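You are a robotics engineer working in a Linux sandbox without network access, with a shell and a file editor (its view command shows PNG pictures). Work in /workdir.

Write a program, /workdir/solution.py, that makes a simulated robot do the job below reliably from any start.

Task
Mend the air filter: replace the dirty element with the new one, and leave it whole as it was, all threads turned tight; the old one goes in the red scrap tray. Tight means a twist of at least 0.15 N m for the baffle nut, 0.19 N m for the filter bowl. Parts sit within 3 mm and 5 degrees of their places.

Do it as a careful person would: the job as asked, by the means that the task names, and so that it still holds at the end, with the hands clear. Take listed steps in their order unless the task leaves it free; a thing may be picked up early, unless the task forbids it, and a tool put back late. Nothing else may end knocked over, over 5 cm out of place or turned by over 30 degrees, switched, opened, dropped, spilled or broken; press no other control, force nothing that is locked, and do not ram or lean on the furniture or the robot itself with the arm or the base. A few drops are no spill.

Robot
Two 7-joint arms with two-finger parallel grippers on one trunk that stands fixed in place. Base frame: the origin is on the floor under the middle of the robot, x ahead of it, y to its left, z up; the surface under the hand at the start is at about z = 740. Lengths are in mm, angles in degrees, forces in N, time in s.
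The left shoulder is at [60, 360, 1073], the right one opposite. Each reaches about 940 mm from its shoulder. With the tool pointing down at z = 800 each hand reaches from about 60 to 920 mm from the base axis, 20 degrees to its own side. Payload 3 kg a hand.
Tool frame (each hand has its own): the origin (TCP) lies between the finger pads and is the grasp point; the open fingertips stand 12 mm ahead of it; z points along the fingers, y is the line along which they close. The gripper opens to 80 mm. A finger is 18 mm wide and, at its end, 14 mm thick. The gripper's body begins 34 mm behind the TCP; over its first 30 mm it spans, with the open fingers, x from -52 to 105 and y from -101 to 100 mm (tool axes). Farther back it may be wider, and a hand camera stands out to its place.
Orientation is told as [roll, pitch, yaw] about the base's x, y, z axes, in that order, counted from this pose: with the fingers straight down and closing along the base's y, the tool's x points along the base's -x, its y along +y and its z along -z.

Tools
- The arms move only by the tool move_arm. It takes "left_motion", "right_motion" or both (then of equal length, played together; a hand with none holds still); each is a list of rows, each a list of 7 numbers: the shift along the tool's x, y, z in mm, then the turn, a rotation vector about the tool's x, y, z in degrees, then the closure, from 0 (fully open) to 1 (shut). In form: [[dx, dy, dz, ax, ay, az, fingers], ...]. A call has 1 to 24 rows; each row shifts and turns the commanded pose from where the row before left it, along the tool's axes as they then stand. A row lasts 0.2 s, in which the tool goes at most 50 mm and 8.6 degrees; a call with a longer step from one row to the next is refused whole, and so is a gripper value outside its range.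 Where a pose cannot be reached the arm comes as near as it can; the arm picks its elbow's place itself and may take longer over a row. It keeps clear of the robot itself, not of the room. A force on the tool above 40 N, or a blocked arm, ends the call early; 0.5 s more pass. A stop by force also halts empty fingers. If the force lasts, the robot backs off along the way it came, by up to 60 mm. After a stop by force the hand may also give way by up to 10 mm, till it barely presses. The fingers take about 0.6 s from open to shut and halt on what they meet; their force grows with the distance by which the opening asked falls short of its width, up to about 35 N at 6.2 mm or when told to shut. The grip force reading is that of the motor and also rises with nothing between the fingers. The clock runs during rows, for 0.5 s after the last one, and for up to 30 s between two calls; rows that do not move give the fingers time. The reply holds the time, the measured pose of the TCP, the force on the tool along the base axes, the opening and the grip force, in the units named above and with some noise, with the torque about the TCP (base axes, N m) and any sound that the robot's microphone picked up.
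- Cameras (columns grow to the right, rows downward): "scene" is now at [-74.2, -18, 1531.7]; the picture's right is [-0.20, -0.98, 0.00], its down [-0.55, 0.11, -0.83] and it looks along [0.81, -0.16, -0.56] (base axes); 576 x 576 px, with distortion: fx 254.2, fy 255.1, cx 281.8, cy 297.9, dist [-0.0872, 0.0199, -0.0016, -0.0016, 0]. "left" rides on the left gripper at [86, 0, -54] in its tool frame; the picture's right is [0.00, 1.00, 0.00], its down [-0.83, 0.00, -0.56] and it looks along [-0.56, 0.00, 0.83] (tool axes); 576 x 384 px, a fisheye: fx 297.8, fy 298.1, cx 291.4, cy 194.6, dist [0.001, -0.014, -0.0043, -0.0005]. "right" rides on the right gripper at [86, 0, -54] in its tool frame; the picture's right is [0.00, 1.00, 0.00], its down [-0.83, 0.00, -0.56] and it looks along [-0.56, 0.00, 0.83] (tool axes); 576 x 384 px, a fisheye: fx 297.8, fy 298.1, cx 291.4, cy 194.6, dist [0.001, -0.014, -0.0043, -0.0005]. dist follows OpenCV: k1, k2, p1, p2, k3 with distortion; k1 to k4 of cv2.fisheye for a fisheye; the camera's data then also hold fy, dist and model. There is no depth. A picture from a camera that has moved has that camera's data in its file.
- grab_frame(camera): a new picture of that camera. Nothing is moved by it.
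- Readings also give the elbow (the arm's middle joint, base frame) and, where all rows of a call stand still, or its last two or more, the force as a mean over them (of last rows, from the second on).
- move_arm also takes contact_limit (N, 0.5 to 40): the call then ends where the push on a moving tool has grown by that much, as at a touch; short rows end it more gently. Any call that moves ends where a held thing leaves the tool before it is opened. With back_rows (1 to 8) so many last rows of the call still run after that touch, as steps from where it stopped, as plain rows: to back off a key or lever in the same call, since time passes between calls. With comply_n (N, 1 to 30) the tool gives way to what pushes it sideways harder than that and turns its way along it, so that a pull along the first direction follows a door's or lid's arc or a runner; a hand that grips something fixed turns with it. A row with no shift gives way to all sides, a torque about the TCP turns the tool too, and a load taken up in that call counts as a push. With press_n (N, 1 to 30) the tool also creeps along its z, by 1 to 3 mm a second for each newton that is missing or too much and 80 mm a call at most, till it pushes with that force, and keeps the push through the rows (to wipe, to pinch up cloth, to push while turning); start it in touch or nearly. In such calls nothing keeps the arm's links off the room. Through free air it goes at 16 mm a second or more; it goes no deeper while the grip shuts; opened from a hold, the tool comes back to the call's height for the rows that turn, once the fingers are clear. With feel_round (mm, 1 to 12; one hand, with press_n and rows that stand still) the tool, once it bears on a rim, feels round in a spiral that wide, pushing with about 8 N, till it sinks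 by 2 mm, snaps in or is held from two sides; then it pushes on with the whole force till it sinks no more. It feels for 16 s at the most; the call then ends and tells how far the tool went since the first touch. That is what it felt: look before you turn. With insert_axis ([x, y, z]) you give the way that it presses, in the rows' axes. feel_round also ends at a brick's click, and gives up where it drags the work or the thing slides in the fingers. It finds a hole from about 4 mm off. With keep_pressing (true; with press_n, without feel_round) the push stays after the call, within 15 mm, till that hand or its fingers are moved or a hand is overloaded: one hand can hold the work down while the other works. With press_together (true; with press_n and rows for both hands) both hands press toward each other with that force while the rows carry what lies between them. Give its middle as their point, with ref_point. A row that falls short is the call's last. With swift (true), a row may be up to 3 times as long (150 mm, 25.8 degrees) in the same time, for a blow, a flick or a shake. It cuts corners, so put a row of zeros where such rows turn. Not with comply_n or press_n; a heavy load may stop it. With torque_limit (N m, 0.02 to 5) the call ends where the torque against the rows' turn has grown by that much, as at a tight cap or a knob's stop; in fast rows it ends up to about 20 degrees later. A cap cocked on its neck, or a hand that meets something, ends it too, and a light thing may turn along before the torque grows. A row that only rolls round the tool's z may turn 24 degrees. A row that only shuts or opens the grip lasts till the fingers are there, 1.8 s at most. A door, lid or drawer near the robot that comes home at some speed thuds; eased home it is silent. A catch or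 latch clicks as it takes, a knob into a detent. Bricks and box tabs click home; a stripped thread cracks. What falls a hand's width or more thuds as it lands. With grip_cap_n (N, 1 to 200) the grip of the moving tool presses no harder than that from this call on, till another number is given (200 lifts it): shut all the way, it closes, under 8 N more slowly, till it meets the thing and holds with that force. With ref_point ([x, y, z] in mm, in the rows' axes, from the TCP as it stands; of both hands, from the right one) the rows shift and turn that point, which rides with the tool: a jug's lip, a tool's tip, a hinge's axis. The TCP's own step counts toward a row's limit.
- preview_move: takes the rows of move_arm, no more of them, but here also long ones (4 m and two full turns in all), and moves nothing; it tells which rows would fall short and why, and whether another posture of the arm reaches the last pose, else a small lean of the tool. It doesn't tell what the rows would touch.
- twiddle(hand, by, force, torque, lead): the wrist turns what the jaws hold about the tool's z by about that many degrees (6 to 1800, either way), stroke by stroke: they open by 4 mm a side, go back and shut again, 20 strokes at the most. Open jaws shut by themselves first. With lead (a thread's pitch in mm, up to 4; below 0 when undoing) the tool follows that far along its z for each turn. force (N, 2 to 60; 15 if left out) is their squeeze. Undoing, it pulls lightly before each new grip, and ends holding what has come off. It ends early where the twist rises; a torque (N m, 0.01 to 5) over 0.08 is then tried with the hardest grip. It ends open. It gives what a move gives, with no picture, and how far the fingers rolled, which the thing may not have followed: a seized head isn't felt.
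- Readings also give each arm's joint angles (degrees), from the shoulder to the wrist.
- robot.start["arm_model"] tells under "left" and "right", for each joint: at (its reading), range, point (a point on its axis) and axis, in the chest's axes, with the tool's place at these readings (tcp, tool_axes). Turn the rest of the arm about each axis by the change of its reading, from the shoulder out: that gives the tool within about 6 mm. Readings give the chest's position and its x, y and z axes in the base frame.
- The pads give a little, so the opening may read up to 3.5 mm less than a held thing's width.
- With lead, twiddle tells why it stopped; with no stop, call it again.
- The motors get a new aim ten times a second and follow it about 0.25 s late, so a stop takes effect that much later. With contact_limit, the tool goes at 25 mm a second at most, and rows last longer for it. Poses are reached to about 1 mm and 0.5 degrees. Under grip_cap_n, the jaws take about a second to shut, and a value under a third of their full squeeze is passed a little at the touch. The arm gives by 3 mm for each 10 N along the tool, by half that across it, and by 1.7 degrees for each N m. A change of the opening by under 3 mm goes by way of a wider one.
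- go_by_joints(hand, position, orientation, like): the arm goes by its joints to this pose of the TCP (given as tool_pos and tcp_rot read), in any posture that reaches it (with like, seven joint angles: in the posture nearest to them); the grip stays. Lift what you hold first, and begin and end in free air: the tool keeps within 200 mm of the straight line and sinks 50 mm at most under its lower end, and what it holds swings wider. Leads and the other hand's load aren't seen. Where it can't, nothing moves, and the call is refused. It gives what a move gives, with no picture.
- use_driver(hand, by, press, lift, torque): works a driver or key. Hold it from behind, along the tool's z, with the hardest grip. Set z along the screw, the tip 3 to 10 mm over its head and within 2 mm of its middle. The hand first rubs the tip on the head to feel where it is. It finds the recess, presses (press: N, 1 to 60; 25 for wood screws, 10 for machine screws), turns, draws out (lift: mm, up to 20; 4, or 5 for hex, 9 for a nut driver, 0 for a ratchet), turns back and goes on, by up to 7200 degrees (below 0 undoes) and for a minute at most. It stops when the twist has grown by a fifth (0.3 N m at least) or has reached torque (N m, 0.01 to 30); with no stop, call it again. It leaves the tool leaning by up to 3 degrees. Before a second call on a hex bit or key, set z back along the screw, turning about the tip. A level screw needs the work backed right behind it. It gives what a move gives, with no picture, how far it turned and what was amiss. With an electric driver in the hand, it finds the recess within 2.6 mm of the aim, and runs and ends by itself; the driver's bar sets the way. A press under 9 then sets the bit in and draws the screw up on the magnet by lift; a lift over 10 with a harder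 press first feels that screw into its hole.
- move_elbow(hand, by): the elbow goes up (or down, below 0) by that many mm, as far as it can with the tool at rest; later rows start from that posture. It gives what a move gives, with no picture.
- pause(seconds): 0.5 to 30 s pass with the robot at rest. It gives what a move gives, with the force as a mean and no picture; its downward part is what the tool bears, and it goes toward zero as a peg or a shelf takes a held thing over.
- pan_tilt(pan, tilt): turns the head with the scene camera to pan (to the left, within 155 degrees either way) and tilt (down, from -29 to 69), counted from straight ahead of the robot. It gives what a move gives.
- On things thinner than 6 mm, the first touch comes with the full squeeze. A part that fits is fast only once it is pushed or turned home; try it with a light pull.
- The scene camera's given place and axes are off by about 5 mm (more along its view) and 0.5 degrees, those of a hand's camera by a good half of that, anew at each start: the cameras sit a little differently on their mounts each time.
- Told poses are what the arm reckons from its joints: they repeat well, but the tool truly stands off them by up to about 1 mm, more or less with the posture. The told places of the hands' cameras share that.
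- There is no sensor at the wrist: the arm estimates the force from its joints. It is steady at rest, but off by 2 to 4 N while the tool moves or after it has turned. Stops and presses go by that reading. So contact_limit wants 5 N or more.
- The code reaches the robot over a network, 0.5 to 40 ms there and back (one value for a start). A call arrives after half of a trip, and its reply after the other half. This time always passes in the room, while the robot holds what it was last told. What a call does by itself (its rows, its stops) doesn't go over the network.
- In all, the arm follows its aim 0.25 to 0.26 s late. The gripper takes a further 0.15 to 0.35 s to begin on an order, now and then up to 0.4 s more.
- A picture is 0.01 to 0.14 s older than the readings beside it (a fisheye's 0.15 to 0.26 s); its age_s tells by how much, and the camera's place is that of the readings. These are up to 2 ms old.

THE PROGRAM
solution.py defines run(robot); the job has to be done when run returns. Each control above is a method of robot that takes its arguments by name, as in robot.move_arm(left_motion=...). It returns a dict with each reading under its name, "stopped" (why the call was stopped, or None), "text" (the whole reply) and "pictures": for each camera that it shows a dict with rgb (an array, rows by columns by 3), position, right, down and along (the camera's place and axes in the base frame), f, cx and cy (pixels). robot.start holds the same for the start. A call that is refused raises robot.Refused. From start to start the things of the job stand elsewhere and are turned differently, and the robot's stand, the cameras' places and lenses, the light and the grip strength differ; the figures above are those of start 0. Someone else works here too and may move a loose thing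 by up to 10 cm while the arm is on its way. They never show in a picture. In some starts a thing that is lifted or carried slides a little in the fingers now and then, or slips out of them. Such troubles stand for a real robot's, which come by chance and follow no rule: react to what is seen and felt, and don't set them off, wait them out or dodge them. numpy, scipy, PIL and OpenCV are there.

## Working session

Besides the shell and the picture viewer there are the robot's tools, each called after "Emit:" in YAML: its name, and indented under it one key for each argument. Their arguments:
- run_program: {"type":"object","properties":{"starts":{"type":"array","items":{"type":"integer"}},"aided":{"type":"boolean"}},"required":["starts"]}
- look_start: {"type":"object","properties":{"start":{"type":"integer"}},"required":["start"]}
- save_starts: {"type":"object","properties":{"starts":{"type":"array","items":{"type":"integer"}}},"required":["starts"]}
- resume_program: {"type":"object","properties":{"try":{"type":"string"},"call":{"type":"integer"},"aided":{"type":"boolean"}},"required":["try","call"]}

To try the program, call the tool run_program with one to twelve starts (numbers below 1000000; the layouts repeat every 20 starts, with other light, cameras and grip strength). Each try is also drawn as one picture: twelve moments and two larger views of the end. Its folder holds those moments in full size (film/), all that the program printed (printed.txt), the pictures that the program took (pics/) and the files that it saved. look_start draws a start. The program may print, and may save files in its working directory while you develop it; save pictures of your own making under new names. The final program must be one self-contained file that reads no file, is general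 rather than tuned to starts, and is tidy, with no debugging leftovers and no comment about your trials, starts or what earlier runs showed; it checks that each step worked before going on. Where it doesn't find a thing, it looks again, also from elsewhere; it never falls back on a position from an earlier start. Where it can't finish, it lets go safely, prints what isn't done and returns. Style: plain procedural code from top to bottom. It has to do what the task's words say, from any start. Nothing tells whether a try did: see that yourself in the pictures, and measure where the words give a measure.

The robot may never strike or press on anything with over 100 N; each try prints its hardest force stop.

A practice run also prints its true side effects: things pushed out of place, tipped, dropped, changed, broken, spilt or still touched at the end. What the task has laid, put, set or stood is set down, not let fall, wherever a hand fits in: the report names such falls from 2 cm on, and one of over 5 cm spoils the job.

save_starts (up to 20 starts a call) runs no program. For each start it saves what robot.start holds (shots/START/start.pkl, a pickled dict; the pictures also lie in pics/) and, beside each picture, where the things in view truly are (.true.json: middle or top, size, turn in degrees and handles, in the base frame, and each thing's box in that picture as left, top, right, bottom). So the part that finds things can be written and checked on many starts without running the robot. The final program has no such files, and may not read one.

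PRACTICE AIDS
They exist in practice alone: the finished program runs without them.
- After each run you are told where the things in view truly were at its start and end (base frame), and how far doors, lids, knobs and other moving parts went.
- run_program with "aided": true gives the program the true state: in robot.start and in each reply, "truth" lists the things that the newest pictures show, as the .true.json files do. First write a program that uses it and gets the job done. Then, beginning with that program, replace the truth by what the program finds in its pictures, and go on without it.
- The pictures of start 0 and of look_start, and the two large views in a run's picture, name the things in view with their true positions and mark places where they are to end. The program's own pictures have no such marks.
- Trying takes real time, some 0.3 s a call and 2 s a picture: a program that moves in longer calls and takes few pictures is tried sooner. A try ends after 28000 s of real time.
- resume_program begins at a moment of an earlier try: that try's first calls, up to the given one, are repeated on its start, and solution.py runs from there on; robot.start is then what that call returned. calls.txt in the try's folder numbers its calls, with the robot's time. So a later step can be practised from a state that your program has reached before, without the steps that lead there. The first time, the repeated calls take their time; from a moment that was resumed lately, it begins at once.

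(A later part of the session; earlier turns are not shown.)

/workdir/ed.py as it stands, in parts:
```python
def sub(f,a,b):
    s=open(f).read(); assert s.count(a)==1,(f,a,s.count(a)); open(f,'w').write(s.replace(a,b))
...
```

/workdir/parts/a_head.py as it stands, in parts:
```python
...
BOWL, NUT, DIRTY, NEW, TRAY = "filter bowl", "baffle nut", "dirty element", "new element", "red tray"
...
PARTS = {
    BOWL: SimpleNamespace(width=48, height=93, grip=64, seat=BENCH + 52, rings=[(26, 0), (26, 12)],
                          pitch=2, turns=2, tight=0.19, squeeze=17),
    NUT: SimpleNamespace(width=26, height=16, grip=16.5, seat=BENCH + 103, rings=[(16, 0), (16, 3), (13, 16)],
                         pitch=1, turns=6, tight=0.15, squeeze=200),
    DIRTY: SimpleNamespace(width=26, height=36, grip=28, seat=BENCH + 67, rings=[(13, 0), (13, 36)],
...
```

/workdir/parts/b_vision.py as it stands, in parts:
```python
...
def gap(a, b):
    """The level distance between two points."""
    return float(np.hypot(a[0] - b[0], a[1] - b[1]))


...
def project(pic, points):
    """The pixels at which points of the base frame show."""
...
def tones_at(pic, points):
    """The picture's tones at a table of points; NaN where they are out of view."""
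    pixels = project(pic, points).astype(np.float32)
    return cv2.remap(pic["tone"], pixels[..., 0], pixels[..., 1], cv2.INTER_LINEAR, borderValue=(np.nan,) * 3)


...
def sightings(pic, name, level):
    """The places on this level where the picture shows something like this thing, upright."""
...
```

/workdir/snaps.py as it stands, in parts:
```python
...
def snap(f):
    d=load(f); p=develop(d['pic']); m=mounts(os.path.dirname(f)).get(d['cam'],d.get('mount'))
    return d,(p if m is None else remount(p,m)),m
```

```bash
cd /workdir && cat parts/c_motion.py parts/d_job.py
```

```text
# ---------------------------------------------------------------- moving the hand in use

def reading(job, name):
    return np.array(job.now[f"{job.hand}_{name}"], float)


def tool_axes(yaw, pitch, roll):
    return Rotation.from_euler("xyz", [roll, pitch, yaw], degrees=True).as_matrix() @ np.diag([-1.0, 1.0, -1.0])


def tool_angles(job):
    """The tool's yaw, counted on past half a turn as the wrist stands, its pitch and its roll."""
    roll, pitch, yaw = reading(job, "tcp_rot")
    rough = SIDE[job.hand] * reading(job, "joint angles")[6]
    return np.array([rough + (yaw - rough + 180) % 360 - 180, pitch, roll])


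def stroke_start(job, way):
    """The yaw from which the wrist can roll a whole stroke clockwise (way 1) or anticlockwise (way -1)."""
    to_middle = SIDE[job.hand] * (WRIST_MIDDLE - reading(job, "joint angles")[6])
    return tool_angles(job)[0] + to_middle + way * STROKE / 2


def shoulder(hand):
    return np.array([60.0, 360.0 * SIDE[hand]])


def reaches(hand, *points):
    return all(gap(point, shoulder(hand)) <= REACH for point in points)


def within_reach(hand, point):
    """The x and y nearest to this point that the hand reaches."""
    return shoulder(hand) + (point[:2] - shoulder(hand)) * min(1, REACH / gap(point, shoulder(hand)))


def play(job, steps, **options):
    """Play steps (shift and turn) with the fingers as last set. True if nothing stopped them."""
    rows = [[*map(float, step), 1 - job.opening / 80] for step in steps]
    for i in range(0, len(rows), 24):
        job.now = job.robot.move_arm(**{f"{job.hand}_motion": rows[i:i + 24]}, **options)
        if job.now["stopped"]:
            return False
    return True


def set_fingers(job, opening, squeeze=200):
    job.opening = min(opening, 80)
    play(job, [np.zeros(6)], grip_cap_n=squeeze)


def holds(job, name):
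    return job.opening == 0 and abs(reading(job, "grip_width") - PARTS[name].width) < 4


def glide(job, xy, z, yaw=None, step=40, **options):
    """Go straight to this point, ending with the fingers straight down. True if nothing stopped it."""
    start = tool_angles(job)
    shift = np.r_[xy[:2], z] - reading(job, "tool_pos")
    turn = np.array([start[0] if yaw is None else yaw, 0, 0]) - start
    count = int(max(np.linalg.norm(shift) / step, np.linalg.norm(turn) / 8)) + 1
    axes = [tool_axes(*(start + turn * i / count)) for i in range(count + 1)]
    steps = [np.r_[a.T @ shift / count, Rotation.from_matrix(a.T @ b).as_rotvec(degrees=True)]
             for a, b in zip(axes, axes[1:])]
    return play(job, steps, **options)


def twist_steps(angle, pitch=0, step=23.5):
    """Steps that roll the tool clockwise, seen from above, following a thread of this pitch."""
    count = int(abs(angle) / step) + 1
    return [[0, 0, pitch * angle / 360 / count, 0, 0, angle / count]] * count


def roll_to(job, yaw):
    return play(job, twist_steps(tool_angles(job)[0] - yaw))


def travel(job, xy, z, yaw=0):
    """Rise clear of the things on the bench, then go over to this point. True if nothing stopped it."""
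    here, clear = reading(job, "tool_pos"), min(z, TRAVEL_HEIGHT)
    if here[2] < clear - 5 and not glide(job, here, clear, step=25):
        return False
    if abs(tool_angles(job)[0] - yaw) > 70 and not roll_to(job, yaw):
        return False
    return glide(job, xy, z, yaw)


def feel_down(job, xy, z):
    """Sink slowly to this height or until something is touched, in two legs to stay on the line."""
    if reading(job, "tool_pos")[2] > z + 25 and not glide(job, xy, z + 15, step=5, contact_limit=7):
        return False
    return glide(job, xy, z, step=3, contact_limit=7)


def look(job):
    """A picture from the hand's camera, taken once the hand has come to rest."""
    job.now = job.robot.pause(seconds=0.5)
    pic = job.robot.grab_frame(camera=job.hand)["pictures"][job.hand]
    return remount(develop(pic), job.mounts.get(job.hand, np.zeros(6)))


def look_from_above(job, xy):
    travel(job, within_reach(job.hand, xy), LOOK_HEIGHT)
    return look(job)


def stand_aside(job):
    travel(job, [450, 450 * SIDE[job.hand]], LOOK_HEIGHT)


def use_hand(job, *points):
    """Go on with a hand that reaches all these points, or else with the one nearer to the first."""
    able = [hand for hand in SIDE if reaches(hand, *points)]
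    if job.hand not in able:
        hand = min(able or SIDE, key=lambda hand: gap(points[0], shoulder(hand)))
        if hand != job.hand:
            stand_aside(job)
            job.hand, job.opening = hand, 80


# ---------------------------------------------------------------- finding things

def find_filter(job, pics):
    """Find the filter roughly in these pictures, adding views from above while they don't show it."""
    for xy in ([550, 0], [550, 150], [550, -150], [400, 0]):
        job.plate = spot_plate(pics) if len(pics) > 2 else None
        if job.plate is not None:
            return
        pics = pics + [look_from_above(job, np.array(xy))]
    raise RuntimeError("the filter is nowhere to be seen")


def calibrate(job):
    """Measure the filter's plate and how the hand's camera sits, from views all round the plate."""
    for _ in range(3):
        xy = within_reach(job.hand, job.plate)
        pics = [look_from_above(job, xy)]
        for yaw in (0, -90, -180):
            travel(job, xy, TRAVEL_HEIGHT + 15, yaw * SIDE[job.hand])
            pics.append(look(job))
        fit = fit_plate(pics, job.plate)
        if fit is not None:
            job.plate, job.mounts[job.hand] = fit[:3], fit[3:]
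            job.views += pics
            return
        find_filter(job, pics)
    raise RuntimeError("the filter's plate can't be measured")


def hover_over_filter(job, z):
    """Go over the filter and measure anew where its axis stands. True if nothing stopped the hand."""
    for _ in range(3):
        if not travel(job, job.plate, z):
            return False
        fit = fit_plate([look(job)], job.plate)
        if fit is None:
            find_filter(job, [])
            continue
        moved, job.plate = gap(fit, job.plate), fit[:3]
        if moved < 3:
            return True
    raise RuntimeError("the filter's plate can't be measured")


def search(job, name):
    """Look for a thing from above: first where it was last, then all round the filter."""
    stands = [job.plate[:2] + step for step in ([-110, 200], [-110, -200], [-230, 0], [20, 330], [20, -330], [0, 0])]
    if name in job.places:
        stands.insert(0, job.places[name][:2] - [20, 0])
    for xy in stands:
        if job.opening > 0:
            use_hand(job, xy)
        pics = [look_from_above(job, xy + [0, aside]) for aside in (-45, 45)]
        job.views += pics
        place = seen_in_both(*pics, name, job.plate)
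        if place is not None:
            job.places[name] = place
            return
    raise RuntimeError(f"the {name} is nowhere to be seen")


def seat_of(job, name):
    return np.r_[job.plate[:2], PARTS[name].seat]


def over_filter(job, point):
    return gap(point, job.plate) < 10


def crowding(job, name, place, yaw):
    """How near the hand, holding the part at this place, comes to the other things; 0 if they are well clear."""
    posts = [(job.plate[:2], 25, BENCH + 145), (job.plate[:2], 55, BENCH + 55)]
    posts += [(job.plate[:2] + [LEAFLET_BEHIND, y], 0, np.inf) for y in np.linspace(-LEAFLET_HALF, LEAFLET_HALF, 9)]
    posts += [(at[:2], PARTS[other].width / 2, at[2] + PARTS[other].height)
              for other, at in job.places.items() if other not in (name, TRAY)]
    cost = 0
    for xy, radius, top in posts:
        local = (xy - place[:2]) @ spin(yaw)
        for ahead, length, width, underside in HAND_BOXES:
            if top + 8 > place[2] + PARTS[name].grip + underside:
                room = (np.abs(local - [ahead, 0]) - [length, width]).max() - radius
                cost += max(0, 25 - room) ** 2
    return cost


def free_yaw(job, name, place):
    """The yaw that leaves the hand most room at this place, unlike those at which it was blocked there."""
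    blocked = [yaw for at, yaw in job.blocked if gap(at, place) < 15]
    return min(SIDE[job.hand] * np.arange(-120, 51, 10),
               key=lambda yaw: crowding(job, name, place, yaw) + 3 * abs(yaw)
               + 1e5 * sum(abs(yaw - other) < 40 for other in blocked))


def free_spot(job, name):
    """A bare place on the bench in front of the filter that both hands reach, well away from the other things."""
    others = [at for other, at in job.places.items() if other != name] + [job.plate]
    spots = [xy for xy in job.plate[:2] + grid(-260, -139, -180, 181, 20).reshape(-1, 2)
             if all(reaches(hand, xy) for hand in SIDE)]
    spots.sort(key=lambda xy: 0.2 * gap(xy, job.plate) - min(150, *(gap(xy, at) for at in others)))
    for xy in spots:
        if any(is_bare(pic, xy) for pic in job.views):
            return np.r_[xy, BENCH]
    raise RuntimeError(f"there is no room on the bench for the {name}")


# ---------------------------------------------------------------- threads

def comes_free(job):
    """Pull lightly at the gripped part."""
    return play(job, [[0, 0, -1.5, 0, 0, 0]] * 4, contact_limit=8)


def regrip(job, name, way, squeeze=200):
    """Let go of a part in the filter, roll the wrist back for a new stroke and grip it again."""
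    set_fingers(job, PARTS[name].width + 14)
    roll_to(job, stroke_start(job, way))
    set_fingers(job, 0, squeeze)


def turn_part(job, name, angle, push):
    """Turn the gripped part along its thread, leaning on it by so many mm, which steadies the loose filter."""
    lean = np.array([0, 0, push, 0, 0, 0])
    play(job, [lean, *twist_steps(angle, PARTS[name].pitch), -lean])


def unscrew(job, name):
    """Undo the gripped part stroke by stroke. Towards the thread's end a light pull draws it out."""
    left = PARTS[name].turns * 360 - 70
    while left > STROKE - 100:
        turn_part(job, name, -min(left, STROKE), 1.5)
        left -= STROKE
        regrip(job, name, -1)
    turn_part(job, name, -max(left, 0), 1.5)
    for _ in range(8):
        play(job, [[0, 0, -1.5, 0, 0, 0], *twist_steps(-100, PARTS[name].pitch)])
        if comes_free(job) or not holds(job, name):
            return
        glide(job, job.plate, PARTS[name].seat + PARTS[name].grip + PARTS[name].pitch * PARTS[name].turns)
        regrip(job, name, -1)
    raise RuntimeError(f"the {name} doesn't come off")


def slow_twist(job, pitch):
    """Turn on by a small step and give the twist that the arm then feels."""
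    play(job, twist_steps(10, pitch, 4))
    return reading(job, "wrist_torque")[2]


def tighten(job, name):
    """Turn the part on until it holds against the fingers, whose slipping limits the twist."""
    part = PARTS[name]
    for _ in range(4):
        set_fingers(job, part.width + 14)
        roll_to(job, stroke_start(job, 1) - 30)
        glide(job, job.plate, part.seat + part.grip)
        idle = np.mean([slow_twist(job, 0) for _ in range(5)][1:])
        set_fingers(job, 0, part.squeeze)
        twists = []
        while len(twists) < 20 and holds(job, name):
            twists.append(slow_twist(job, part.pitch) - idle)
            if len(twists) >= 9 and np.mean(twists[-4:]) > part.tight + 0.05:
                print(f"The {name} is tight: it holds against {np.mean(twists[-4:]):.2f} N m.")
                return
    raise RuntimeError(f"the {name} doesn't get tight")


def screw_on(job, name):
    """Start the held part on its thread, run it down and tighten it. False if the thread didn't take."""
    part = PARTS[name]
    left = part.turns * 360 - 30
    top = part.seat + part.grip + part.pitch * part.turns
    if not (roll_to(job, stroke_start(job, 1)) and seek_seat(job, name, top)):
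        return False
    turn_part(job, name, STROKE, 1)
    if comes_free(job):
        return False
    job.screwed.add(name)
    while (left := left - STROKE) > 0:
        regrip(job, name, 1, part.squeeze)
        turn_part(job, name, min(left, STROKE), 1.5)
    tighten(job, name)
    return True


# ---------------------------------------------------------------- taking and putting

def grip_in_filter(job, name):
    """Grip a part that sits in the filter, and unscrew it if need be. True if it is held and free."""
    part = PARTS[name]
    if not hover_over_filter(job, TRAVEL_HEIGHT):
        return False
    if name in job.screwed:
        roll_to(job, stroke_start(job, -1))
    glide(job, job.plate, part.seat + part.height + 22)
    if not feel_down(job, job.plate, part.seat + part.grip + (0 if name in job.screwed else part.pitch * part.turns)):
        return False
    set_fingers(job, 0)
    if holds(job, name) and name in job.screwed:
        unscrew(job, name)
        job.screwed.remove(name)
        return True
    return holds(job, name)


def grip_on_bench(job, name):
    """Grip a part that stands free, after a look from afar and one from close by. True if it is held."""
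    part, place = PARTS[name], job.places[name]
    yaw = free_yaw(job, name, place)
    if not travel(job, place, max(TRAVEL_HEIGHT, place[2] + part.height + 130), yaw):
        return False
    far = look(job)
    if not any(gap(seen, place) < 12 for seen in sightings(far, name, place[2])):
        return False
    glide(job, place, place[2] + part.height + 45)
    seen = seen_in_both(far, look(job), name, job.plate)
    if seen is None or gap(seen, place) > 15:
        return False
    job.places[name] = seen
    glide(job, seen, seen[2] + part.height + 35)
    if not feel_down(job, seen, seen[2] + part.grip):
        job.blocked.append((seen, yaw))
        return False
    set_fingers(job, 0)
    return holds(job, name)


def let_go(job, name):
    set_fingers(job, PARTS[name].width + 26)
    glide(job, reading(job, "tool_pos"), TRAVEL_HEIGHT, step=25)


def set_down(job, name, place):
    """Carry the held part to this place and lower it until it stands. False if it doesn't get there."""
    part = PARTS[name]
    yaw = free_yaw(job, name, place)
    if not (travel(job, place, CARRY_HEIGHT + part.grip, yaw) and glide(job, place, place[2] + part.grip + 45)):
        return False
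    feel_down(job, place, place[2] + part.grip - 6)
    if not holds(job, name) or reading(job, "tool_pos")[2] > place[2] + part.grip + 15:
        return False
    let_go(job, name)
    job.places[name] = place
    return True


def put_in_tray(job, name):
    """Stand the held part in the middle of the red tray, wherever that is by now. True if it is seen there."""
    for _ in range(3):
        if not travel(job, job.places[TRAY], CARRY_HEIGHT + PARTS[name].grip):
            return False
        trays = [at for at in sightings(look(job), TRAY, BENCH) if gap(at, job.places[TRAY]) < 25]
        if trays:
            job.places[TRAY] = trays[0]
            return set_down(job, name, np.r_[trays[0][:2], TRAY_FLOOR]) and shows_in_tray(look(job), name)
        search(job, TRAY)
    return False


def shows_in_tray(pic, name):
    return any(gap(at, tray) < 35 for tray in sightings(pic, TRAY, BENCH) for at in sightings(pic, name, TRAY_FLOOR))


def seek_seat(job, name, z):
    """Lower the held part onto the filter, feeling round where it catches. True if it gets down to this height."""
    feel_down(job, job.plate, z - 5)
    if holds(job, name) and reading(job, "tool_pos")[2] > z + 12:
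        play(job, [np.zeros(6)] * 2, press_n=8, feel_round=4)
        feel_down(job, reading(job, "tool_pos"), z - 5)
    return holds(job, name) and reading(job, "tool_pos")[2] < z + 12


def put_in_filter(job, name):
    """Fit the held part into the filter and let go of it. False if it doesn't go in."""
    part = PARTS[name]
    if not (hover_over_filter(job, CARRY_HEIGHT + part.grip) and holds(job, name)):
        return False
    if not (screw_on(job, name) if part.turns else seek_seat(job, name, part.seat + part.grip)):
        return False
    let_go(job, name)
    job.places[name] = seat_of(job, name)
    return True


def put_on_bench(job, name):
    return set_down(job, name, free_spot(job, name))


def lift(job, name):
    return glide(job, reading(job, "tool_pos"), CARRY_HEIGHT + PARTS[name].grip, step=15) and holds(job, name)


def bring(job, name, put):
    """Take the part from wherever it is and put it away, starting over when it has moved, slipped or jammed."""
    for _ in range(8):
        place = job.places[name]
        goal = {put_in_filter: job.plate, put_in_tray: job.places[TRAY], put_on_bench: place}[put]
        use_hand(job, place, goal)
        job.opening = min(80, PARTS[name].width + 30)
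        if job.hand not in job.mounts:
            calibrate(job)
        if not (grip_in_filter if place[2] > PLATE_TOP else grip_on_bench)(job, name):
            let_go(job, name)
            search(job, name)
            continue
        if lift(job, name) and reaches(job.hand, goal) and put(job, name):
            return
        if holds(job, name) and lift(job, name) and put_on_bench(job, name):
            continue
        if holds(job, name):
            raise RuntimeError(f"the {name} can't be set down")
        print(f"The {name} isn't where it should be; looking for it.")
        job.places[name] = reading(job, "tool_pos")
        let_go(job, name)
        if over_filter(job, job.places[name]):
            job.places[name] = seat_of(job, name)
        else:
            search(job, name)
    raise RuntimeError(f"the {name} keeps getting away")


# ---------------------------------------------------------------- the job

def survey(job):
    """Find the filter, the new element and the red tray."""
    pics = {camera: develop(pic) for camera, pic in job.now["pictures"].items()}
    job.views += pics.values()
    stand_aside(job)
    job.hand = "left"
    find_filter(job, job.views)
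    for name in (BOWL, NUT, DIRTY):
        job.places[name] = seat_of(job, name)
    for name in (NEW, TRAY):
        for hand in SIDE:
            for place in sightings(pics[hand], name, BENCH):
                job.places[name] = place
        search(job, name)


def give_up(job):
    """Lower whatever is held onto what is under it, and let go."""
    here = reading(job, "tool_pos")
    if job.opening == 0 and reading(job, "grip_width") > 3:
        feel_down(job, here, BENCH + 14)
    set_fingers(job, reading(job, "grip_width") + 26)


def run(robot):
    job = SimpleNamespace(robot=robot, now=robot.start, hand="right", opening=80, plate=None,
                          places={}, screwed={BOWL, NUT}, mounts={}, views=[], blocked=[])
    steps = [("take off the filter bowl", BOWL, put_on_bench),
             ("take off the baffle nut", NUT, put_on_bench),
             ("put the dirty element in the red tray", DIRTY, put_in_tray),
             ("fit the new element", NEW, put_in_filter),
             ("screw the baffle nut tight", NUT, put_in_filter),
             ("screw the filter bowl tight", BOWL, put_in_filter)]
    try:
        survey(job)
        while steps:
            bring(job, *steps[0][1:])
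            steps.pop(0)
        print("The air filter is mended.")
    except (RuntimeError, robot.Refused) as reason:
        print(f"Stopped: {reason}. Not done: {'; '.join(step[0] for step in steps)}.")
        give_up(job)
    stand_aside(job)
```

```bash
cd /workdir && cat parts/dev.py build.sh ed.py snaps.py t7.py crop.py; ls runs
```

```text
# ======== practice-only logging ========
import sys, pickle, traceback
_D = dict(n=0, watch=None, f=None, T={})
def _tru(r):
    t = r.get('truth') or []
    if isinstance(t, dict): t = t.get('things', t)
    return {x['name']: x for x in t if 'centre' in x}
def _log(*a):
    if _D['f'] is None: _D['f'] = open('log.txt', 'w')
    print(*a, file=_D['f'], flush=True)
class _Spy:
    def __init__(s, robot): s._r = robot; s.start = robot.start; s.Refused = robot.Refused
    def __getattr__(s, k):
        def call(**kw):
            names, job, name = [], None, None
            f = sys._getframe(1)
            while f is not None and f.f_code.co_name not in ('run', '_test'):
                if f.f_code.co_name not in ('play', '<listcomp>', 'bring'): names.append(f.f_code.co_name)
                job = f.f_locals.get('job', job); name = f.f_locals.get('name', name); f = f.f_back
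            if job is not None and (k == 'grab_frame' or 'set_fingers' in names or 'lift' in names or 'feel_down' in names):
                pickle.dump({a: b for a, b in vars(job).items() if a not in ('robot', 'now', 'views')}, open(f"job_{_D['n']:03d}.pkl", 'wb'))
            r = getattr(s._r, k)(**kw); _D['n'] += 1
            T = _tru(r)
            for n, x in T.items():
                o = _D['T'].get(n)
                if o and 'shirt' not in n and (n != name or job.opening > 0 and 'set_fingers' not in names) and np.linalg.norm(np.subtract(o['centre'], x['centre'])) > 3: _log('   MOVED', n, o['centre'], x['centre'])
            _D['T'].update(T)
            if k == 'grab_frame':
                pickle.dump({'pic': r['pictures'][kw['camera']], 'truth': T, 'cam': kw['camera'], 'mount': job and job.mounts.get(job.hand), 'name': name},
                            open(f"snap_{_D['n']:03d}_{names[1] if len(names) > 1 else ''}_{(name or '')[:3]}.pkl", 'wb'))
                _log(_D['n'], 'pic', '<'.join(names), job and job.plate is not None and job.plate.round(1), job and job.places.get(name, np.zeros(0)).round(1))
            elif job is not None and k != 'pause':
                h = job.hand
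                extra = [l[:_D.get('cut', 70)] for l in r['text'].split('\n') if not l.startswith(('left_', 'right_', 'chest', 'head', 'clock', 'truth', 'stops so')) and 'joints allow' not in l]
                x = T.get(name); hd = T.get('filter head')
                _log(_D['n'], r['clock'], h[0], '<'.join(names[:3]), r[h + '_tool_pos'], r[h + '_tcp_rot'], 'F', r[h + '_wrist_force'], 'Tz', r[h + '_wrist_torque'][2], 'w', r[h + '_grip_width'], 'j7', r[h + '_joint angles'][6],
                     x and (name[:3], *[int(a) for a in x['centre']], int(x['yaw']), x['tilt']) or '', hd and (*[int(a) for a in hd['centre'][:2]], int(hd['yaw'])) or '', extra or '')
            return r
        return call
_run = run
def run(robot):
    (globals().get('_test') or _run)(_Spy(robot))
#!/bin/bash
# build.sh [dev [testfile]]
cd /workdir; cat parts/[a-d]_*.py > solution.py; cp solution.py clean.py
if [ "$1" = dev ]; then cat parts/dev.py >> solution.py; [ -n "$2" ] && cat $2 >> solution.py; fi
python -m py_compile solution.py
def sub(f,a,b):
    s=open(f).read(); assert s.count(a)==1,(f,a,s.count(a)); open(f,'w').write(s.replace(a,b))
def between(f,a,b,new):
    s=open(f).read(); i=s.index(a); j=s.index(b,i) if b else len(s); open(f,'w').write(s[:i]+new+s[j:])
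H,V,M,J='parts/a_head.py','parts/b_vision.py','parts/c_motion.py','parts/d_job.py'
import pickle,glob,os,functools
from clean import *
np.set_printoptions(precision=1,suppress=True,linewidth=200)
load=lambda f: pickle.load(open(f,'rb'))
@functools.cache
def mounts(run):
    F=sorted(glob.glob(f'{run}/snap*')); M={}
    for i,f in enumerate(F):
        if 'calibrate' in f and 'calibrate' not in F[i-1]:
            D=[load(g) for g in F[i-1:i+3]]; c=D[1]['truth']['filter head']['centre']
            M[D[0]['cam']]=fit_plate([develop(d['pic']) for d in D],[*c[:2],0])[3:]
    return M
def snap(f):
    d=load(f); p=develop(d['pic']); m=mounts(os.path.dirname(f)).get(d['cam'],d.get('mount'))
    return d,(p if m is None else remount(p,m)),m
import sys,pickle,glob,time
from snaps import *
load=lambda f: pickle.load(open(f,'rb'))
np.set_printoptions(precision=1,suppress=True,linewidth=200)
for f in sorted(sum((glob.glob(a) for a in sys.argv[1:]),[])):
    d,p,m=snap(f)
    out=[]
    for n in (NEW,NUT,BOWL,DIRTY,TRAY):
        t=d['truth'].get(n if n!=TRAY else 'red scrap tray')
        lv=t['foot_top_z'][0] if t and t['foot_top_z'][0]<760 else 740
        S=sightings(p,n,lv)
        good=[s for s in S if t and gap(s,t['centre'])<12]; bad=[s for s in S if not(t and gap(s,t['centre'])<12)]
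        if good: out.append(f"{n[:3]} {good[0][:2]-t['centre'][:2]}")
        elif t and t['foot_top_z'][0]<760 and gap(t['centre'],p['position'])<260 and min(t['box'])>0 and t['box'][2]<576 and t['box'][3]<384: out.append(f"{n[:3]} -")
        out+=[f"FALSE {n[:3]} {b[:2]}" for b in bad]
    print(f[5:].replace('snap_','')[:-4],'' if m is not None else 'uncal',*out,sep=' | ')
# crop.py name files... : zoomed crops round the true place, with the colour mask's outline and the true model
import sys,pickle,glob
from snaps import *
from PIL import Image,ImageDraw
name={'new':NEW,'nut':NUT,'bowl':BOWL,'dirty':DIRTY,'tray':TRAY}[sys.argv[1]]
tiles=[]
for f in sys.argv[2:]:
    d,p,m=snap(f)
    t=d['truth'].get(name if name!=TRAY else 'red scrap tray')
    if not t: continue
    c=np.array(t['centre']); uv=project(p,c); half=max(t['size'])*0.85*p['f']/np.linalg.norm(c-p['position']); k=160/half
    A=np.array([[-k,0,160+k*uv[0]],[0,-k,160+k*uv[1]]])
    im=cv2.warpAffine(p['rgb'],A,(320,320),flags=cv2.INTER_CUBIC); im=(255*(im/255.)**0.75).astype(np.uint8)
    mk=cv2.warpAffine(colour_mask(p,name).astype(np.float32),A,(320,320))>0.5
    cv2.drawContours(im,cv2.findContours(mk.astype(np.uint8),cv2.RETR_LIST,1)[0],-1,(255,255,0),1)
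    if name!=TRAY and t['tilt']<10:
        for r,z in PARTS[name].rings:
            for q in project(p,at_height(c[:2]+r*WAYS,t['foot_top_z'][0]+z)): cv2.circle(im,tuple(int(round(a)) for a in A@[*q,1]),1,(255,0,0),-1)
    a=Image.fromarray(im); ImageDraw.Draw(a).text((2,2),f[5:].replace('snap_','')[:30]+(' uncal' if m is None else ''),fill='cyan'); tiles.append(a)
W=Image.new('RGB',(320*min(5,len(tiles)),320*((len(tiles)+4)//5)))
for i,a in enumerate(tiles): W.paste(a,(i%5*320,i//5*320))
W.save('pics/%s.png'%sys.argv[1])
002_start0
003_start0
004_start0
005_start0
006_start0
007_start0
008_start0
009_start11
009_start4
010_start11
011_start1
011_start2
011_start3
012_start9
013_start9
014_start9
```

```bash
cd /workdir && python - <<'E'
from ed import *
sub('t7.py',"and min(t['box'])>0 and t['box'][2]<576 and t['box'][3]<384","and (lambda u:10<u[0]<566 and 10<u[1]<374)(project(p,np.array(t['centre'])))")
E
python t7.py 'runs/014*/snap*' 'runs/012*/snap*' 2>&1 | cut -c1-200
```

```text
012_start9/005_look_from_above_new |  | new [-0.3  1.2] | FALSE new [597.5 134.6]
012_start9/008_look_from_above_new |  | new [0.2 0.4] | FALSE new [810.1 -33.9] | FALSE new [597.5 142.4]
012_start9/011_look_from_above_new |  | new [0.8 0.1] | FALSE red [ 598.5 -332.7]
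012_start9/014_look_from_above_new |  | new [ 0.9 -0.2]
012_start9/017_look_from_above_new |  | red [-0.2 -0.2]
012_start9/020_look_from_above_new |  | FALSE new [577.3 135.7] | red [-0.3  0.2]
012_start9/023_look_from_above_red |  | red [-0.8  0.3]
012_start9/026_look_from_above_red |  | FALSE new [584.  131.9] | red [-1.1  0.4]
012_start9/029_look_from_above_fil |  | new [0.6 1. ] | FALSE new [586.5 146.3] | red [-0.9  0.2]
012_start9/032_calibrate_fil |  | new [0.7 0.7] | FALSE new [583.4 138.1] | red [-0.6 -0.6]
012_start9/036_calibrate_fil |  | new [1.3 0.8] | FALSE new [594.  127.6]
012_start9/040_calibrate_fil |  | FALSE new [606.1 137. ] | red [-0.4 -1.2]
012_start9/044_hover_over_filter_fil |  | new [0.9 0.9] | FALSE new [582.6 135.6] | red [-0.8 -0.7]
012_start9/071_hover_over_filter_baf |  | new [0.9 1.9] | FALSE new [582.3 135.6] | red [-0.9 -0.5]
012_start9/122_hover_over_filter_dir |  | new [0.7 1.5] | FALSE new [582.4 135.4] | red [-1.1 -0.1]
012_start9/130_put_in_tray_dir |  | red [-1.1  0.4]
012_start9/138_put_in_tray_dir |  | dir [-0.7  0.1] | red [-1.4  0.2]
012_start9/141_grip_on_bench_new |  | FALSE new [605.9 115.8] | baf [-0.9 -0.4] | fil [-3.5  0.8]
012_start9/146_look_from_above_new |  | new [0.7 0. ] | FALSE new [596.9 134.9]
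012_start9/149_look_from_above_new |  | new [0.3 0.1] | FALSE new [826.1 -29.7] | FALSE new [597. 141.] | dir [ 1.2 -0.2]
012_start9/152_grip_on_bench_new |  | FALSE new [604.9 115.9]
012_start9/155_grip_on_bench_new | 
012_start9/160_look_from_above_new |  | FALSE new [597.6 133.3] | FALSE fil [ 825.6 -193.7]
012_start9/163_look_from_above_new |  | new [ 0.1 -0.1] | FALSE new [864.5 -38.2] | FALSE new [597.1 141.3]
012_start9/166_grip_on_bench_new |  | FALSE new [ 806.3 -202.1] | FALSE baf [ 934.4 -174.3]
012_start9/169_grip_on_bench_new | 
012_start9/174_look_from_above_new |  | FALSE fil [ 836.8 -192.6]
012_start9/177_look_from_above_new |  | new [-0.   0.4] | FALSE new [865.3 -34.9]
012_start9/180_grip_on_bench_new |  | FALSE new [ 823.6 -202.9] | FALSE baf [ 952.3 -172.3]
012_start9/183_grip_on_bench_new | 
012_start9/188_look_from_above_new | 
012_start9/191_look_from_above_new |  | new [-0.1  0.6] | FALSE new [873.4 -34. ]
012_start9/199_look_from_above_new | 
012_start9/202_look_from_above_new |  | new [-0.1  0.5] | FALSE new [885.2 -35.9]
012_start9/205_grip_on_bench_new | 
012_start9/210_look_from_above_new | 
012_start9/213_look_from_above_new |  | new [-0.3 -0.1] | FALSE new [884.3 -34.8]
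012_start9/216_grip_on_bench_new | 
012_start9/221_look_from_above_new | 
012_start9/224_look_from_above_new |  | new [-0.1 -0. ] | FALSE new [884.8 -34.3]
012_start9/227_grip_on_bench_new | 
012_start9/232_look_from_above_new | 
012_start9/235_look_from_above_new |  | new [ 0.  -0.1] | FALSE new [884.5 -34.4]
014_start9/004_look_from_above_new |  | new [0.2 0.2] | FALSE new [801.5  62. ]
014_start9/007_look_from_above_new |  | new [0. 0.] | FALSE new [801.7  42.7]
014_start9/011_look_from_above_red |  | red [-1.2  0.2]
014_start9/014_look_from_above_red |  | red [-0.7 -0.1]
014_start9/017_look_from_above_fil |  | new [0.8 0.8] | FALSE new [586.  146.6] | FALSE fil [ 776.3 -209.5] | red [-0.5 -0.3]
014_start9/020_calibrate_fil |  | new [0.3 0.2] | FALSE new [583.3 137.2] | red [-0.7 -0.5]
014_start9/024_calibrate_fil |  | new [ 0.7 -1.3] | FALSE new [594.7 127.6]
014_start9/028_calibrate_fil |  | FALSE new [605.7 137.1] | red [-0.7 -1.4]
014_start9/032_hover_over_filter_fil |  | new [0.4 0.7] | FALSE new [582.7 135.8] | red [-0.7 -0.2]
014_start9/059_hover_over_filter_baf |  | new [0.5 0.4] | FALSE new [582.9 135.7] | red [-0.5 -0.9]
014_start9/104_hover_over_filter_dir |  | new [0.4 0.6] | FALSE new [582.7 135.9] | red [-0.7 -0.3]
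014_start9/112_put_in_tray_dir |  | red [-1.   0.3]
014_start9/120_put_in_tray_dir |  | dir [-0.2  0. ] | red [-1.1  0.3]
014_start9/124_look_from_above_new |  | new [0.9 1.8] | FALSE new [825.1 114.8] | FALSE new [585.2 147. ] | dir [ 0.1 -0.5] | red [-0.2  0.3]
014_start9/127_calibrate_new |  | new [1.4 3.7] | FALSE new [582.8 139. ] | dir [ 0.  -1.1] | red [-0.6 -0.4]
014_start9/131_calibrate_new |  | baf - | fil [-2.3 -1.4] | dir [ 0.2 -4.3] | red [-0.4 -1.9]
014_start9/135_calibrate_new |  | FALSE new [605.9 137.7] | baf - | fil [-3.8 -1.4] | dir [ 0.4 -2.7] | red [ 0.1 -1.5]
014_start9/139_grip_on_bench_new |  | new [-0.1  0.4] | baf [1.6 1.4] | fil [-1.2 -2.9]
014_start9/142_grip_on_bench_new |  | new [-0.4  0.2]
014_start9/150_hover_over_filter_new |  | FALSE new [581.7 136. ] | dir [ 0.3 -1.8] | red [-0.  -1.2]
014_start9/163_grip_on_bench_new |  | new [-0.1  0.2] | FALSE new [552.8 141.3] | baf [1.  0.3] | fil [ 2.4 -1.4] | dir [ 4.6 -3.3]
014_start9/166_grip_on_bench_new |  | new [-0.6  0.2] | baf - | fil -
014_start9/174_hover_over_filter_new |  | FALSE new [582.1 135.6] | dir [ 0.2 -1.3] | red [-0.4 -0.7]
014_start9/182_grip_on_bench_baf |  | FALSE new [565.  149.6] | baf [-0.2 -0. ] | fil [ 0.  -1.7] | dir [ 1.3 -2.9] | red [ 0.2 -0.8]
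014_start9/185_grip_on_bench_baf |  | baf - | fil -
014_start9/190_look_from_above_baf |  | baf [ 0.2 -0.6] | fil [ 0.3 -1. ] | dir [ 1.4 -1.7] | red [ 0.5 -0.5]
014_start9/193_look_from_above_baf |  | baf [ 0.3 -0.7] | fil [ 0.4 -1.8] | dir [ 1.4 -2.1] | red [ 0.6 -0.8]
014_start9/196_look_from_above_baf |  | FALSE new [576.  159.5] | baf [ 0.  -0.7] | fil [ 0.3 -1.9] | dir [ 1.4 -2.7] | red [ 0.4 -0.7]
014_start9/199_look_from_above_baf |  | baf [ 0.2 -0.2] | fil [ 0.5 -2.1]
014_start9/203_look_from_above_baf |  | baf [-0.4 -0.1] | fil [-0.4  2.6] | dir [0.2 0.1] | red [-0.3  0.2]
014_start9/206_look_from_above_baf |  | FALSE new [ 630.4 -456.1] | baf [-0.1 -0.2] | fil [-0.   1.5] | dir [ 0.4 -0.1] | red [-0.2  0.1]
014_start9/209_look_from_above_baf |  | baf [ 0. -0.] | fil [0.8 0.6] | dir [ 0.9 -0.4] | red [0.2 0. ]
014_start9/212_look_from_above_baf |  | baf [0.2 0.1] | fil [ 0.7 -0.3] | dir [ 1.1 -1.2] | FALSE red [ 598.6 -332.2]
014_start9/216_look_from_above_baf |  | FALSE new [820.2  51.7] | baf [0.6 0.7] | fil [ 0.6 -1.1]
014_start9/219_look_from_above_baf |  | baf [0.4 1.4]
014_start9/223_look_from_above_baf |  | dir [-0.5  0.9] | red [-0.8  0.5]
014_start9/226_look_from_above_baf |  | dir [-0.1  0.5] | red [-1.4 -0.1]
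014_start9/229_look_from_above_baf |  | FALSE new [586.2 142.9] | baf - | FALSE fil [ 777.3 -199.6] | dir [-0.4 -0.3] | red [-0.9  0.6]
014_start9/232_look_from_above_baf |  | FALSE new [823.7 103.5] | FALSE new [585.9 150.3] | baf [-0.  -0.7] | dir [-0.4 -1. ] | red [-0.7 -0.2]
```

```bash
cd /workdir && R=runs/014_start9; python crop.py bowl $R/snap_131* $R/snap_139* $R/snap_163* $R/snap_166* $R/snap_182* $R/snap_185* $R/snap_190* $R/snap_203* $R/snap_209* $R/snap_216*; python crop.py nut $R/snap_131* $R/snap_139* $R/snap_163* $R/snap_166* $R/snap_182* $R/snap_185* $R/snap_190* $R/snap_203* $R/snap_209* $R/snap_229*
```

```text
(no output)
```

View /workdir/pics/bowl.png

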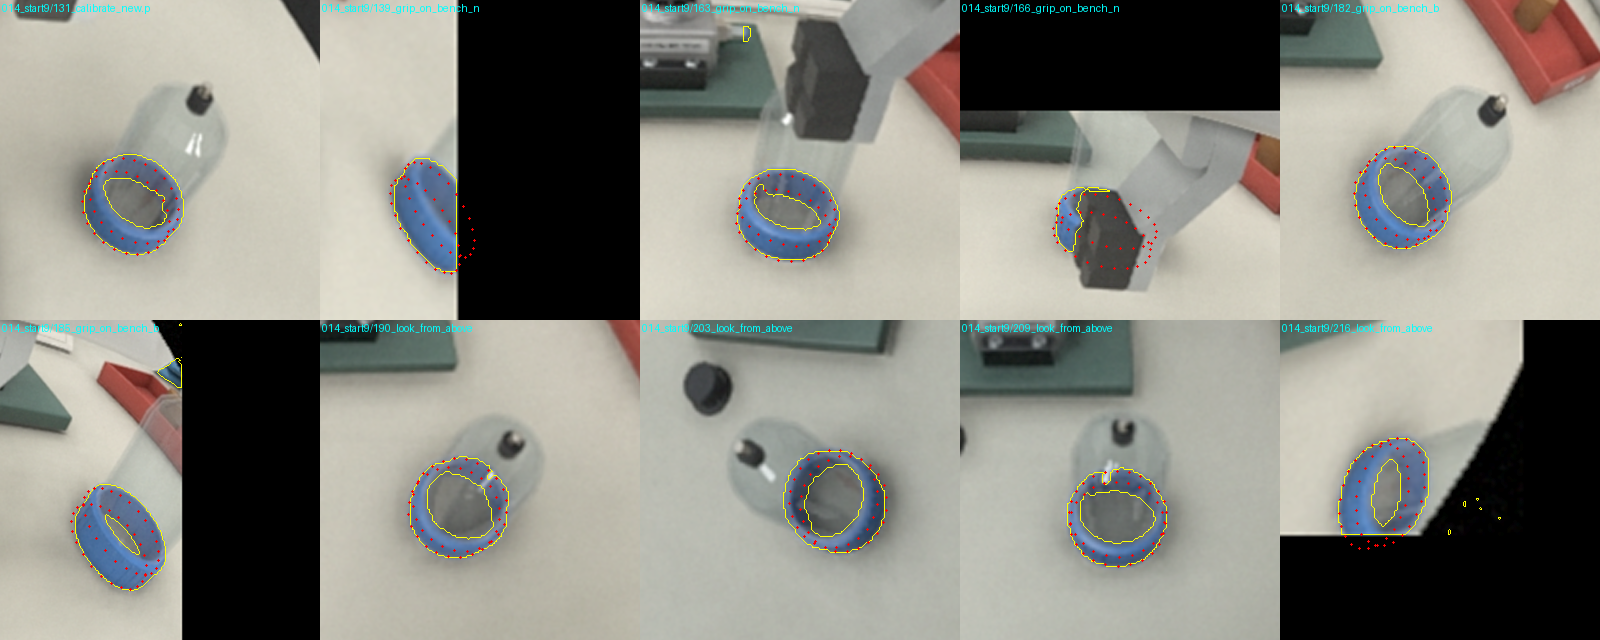

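View /workdir/pics/nut.png

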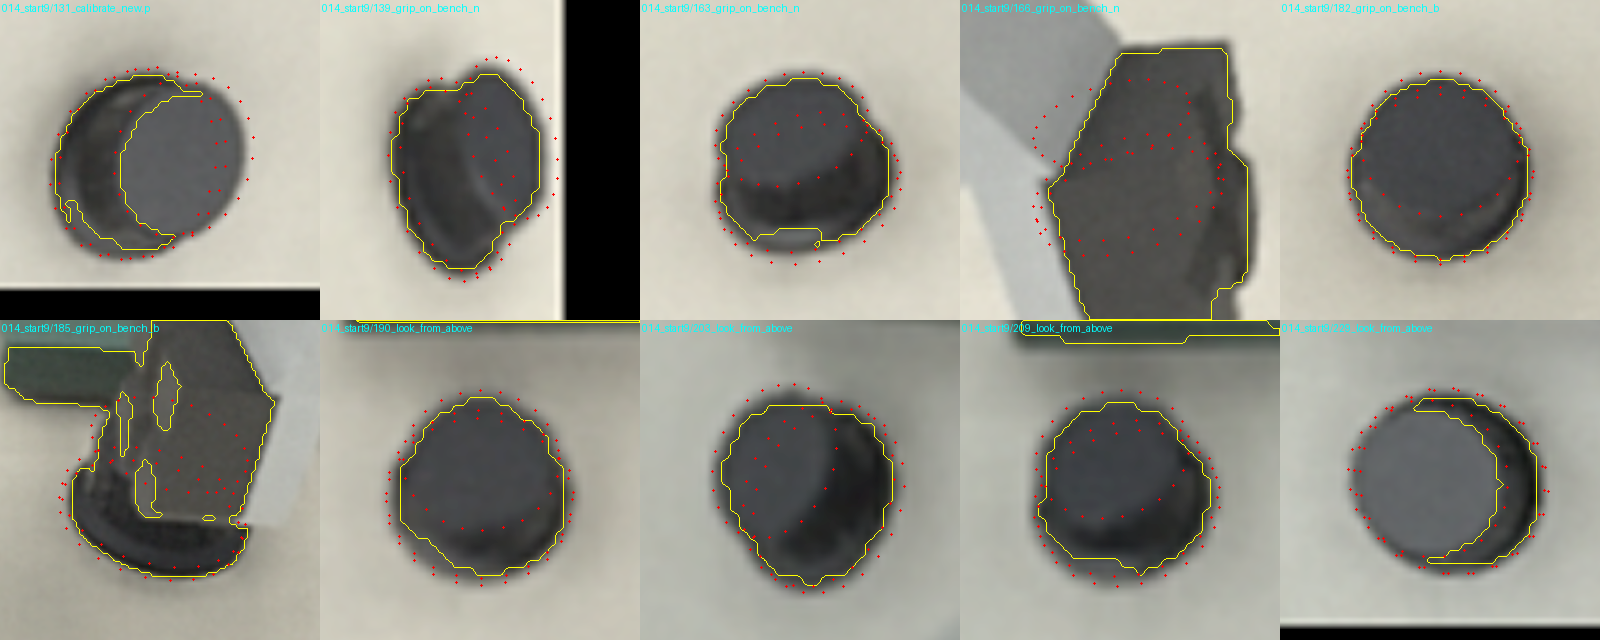

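```bash
cd /workdir && cat > t9.py <<'E'
from snaps import *
S=[snap(f) for f in sorted(glob.glob('runs/014*/snap_1[3-9]*')+glob.glob('runs/014*/snap_2*')+glob.glob('runs/012*/snap_14*'))]
for r,h in ((26,12),(26,14),(26,16),(26,18),(25.5,16),(26.5,16),(27,16)):
    PARTS[BOWL].rings=[(r,0),(r,h)]
    E=[]
    for d,p,m in S:
        t=d['truth'].get(BOWL)
        if t and t['foot_top_z'][0]<745:
            E+=[gap(s,t['centre']) for s in sightings(p,BOWL,740) if gap(s,t['centre'])<12]
    print(r,h,len(E),np.median(E).round(2),np.max(E).round(2))
for d,p,m in S:
    t=d['truth'].get(NUT)
    if t and t['foot_top_z'][0]<745:
        print(np.round(tones_at(p,np.array([[[*t['centre'][:2],756.]]]))[0,0],2).tolist().__repr__()[:70])
E
python t9.py
```

```text
26 12 15 1.88 4.02
26 14 17 1.22 5.95
26 16 17 0.89 6.85
26 18 17 1.15 7.4
25.5 16 17 0.86 6.77
26.5 16 17 0.92 6.5
27 16 17 0.92 6.1
[-1.0800000429153442, -1.0399999618530273, -0.9399999976158142]
[nan, nan, nan]
[nan, nan, nan]
[-1.0299999713897705, -0.9900000095367432, -0.8899999856948853]
[-0.9700000286102295, -0.949999988079071, -0.8500000238418579]
[-1.340000033378601, -1.2999999523162842, -1.1699999570846558]
[nan, nan, nan]
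[nan, nan, nan]
[-1.2999999523162842, -1.2599999904632568, -1.149999976158142]
[-1.409999966621399, -1.3799999952316284, -1.309999942779541]
[nan, nan, nan]
[-1.409999966621399, -1.350000023841858, -1.2300000190734863]
[-1.25, -1.2300000190734863, -1.2200000286102295]
[-1.3600000143051147, -1.3200000524520874, -1.2000000476837158]
[-1.4600000381469727, -1.4199999570846558, -1.2899999618530273]
[-1.5499999523162842, -1.5, -1.3799999952316284]
[-1.5099999904632568, -1.4299999475479126, -1.2899999618530273]
[-1.2300000190734863, -1.190000057220459, -1.0800000429153442]
[-1.2100000381469727, -1.1799999475479126, -1.0499999523162842]
[-1.3799999952316284, -1.309999942779541, -1.2000000476837158]
[-1.440000057220459, -1.3899999856948853, -1.25]
[-1.4800000190734863, -1.4500000476837158, -1.309999942779541]
[-1.4700000286102295, -1.4199999570846558, -1.2699999809265137]
[-0.800000011920929, -0.7799999713897705, -0.699999988079071]
[-0.8899999856948853, -0.8600000143051147, -0.7599999904632568]
[-0.8299999833106995, -0.7900000214576721, -0.7099999785423279]
[-1.0, -0.9599999785423279, -0.8600000143051147]
```

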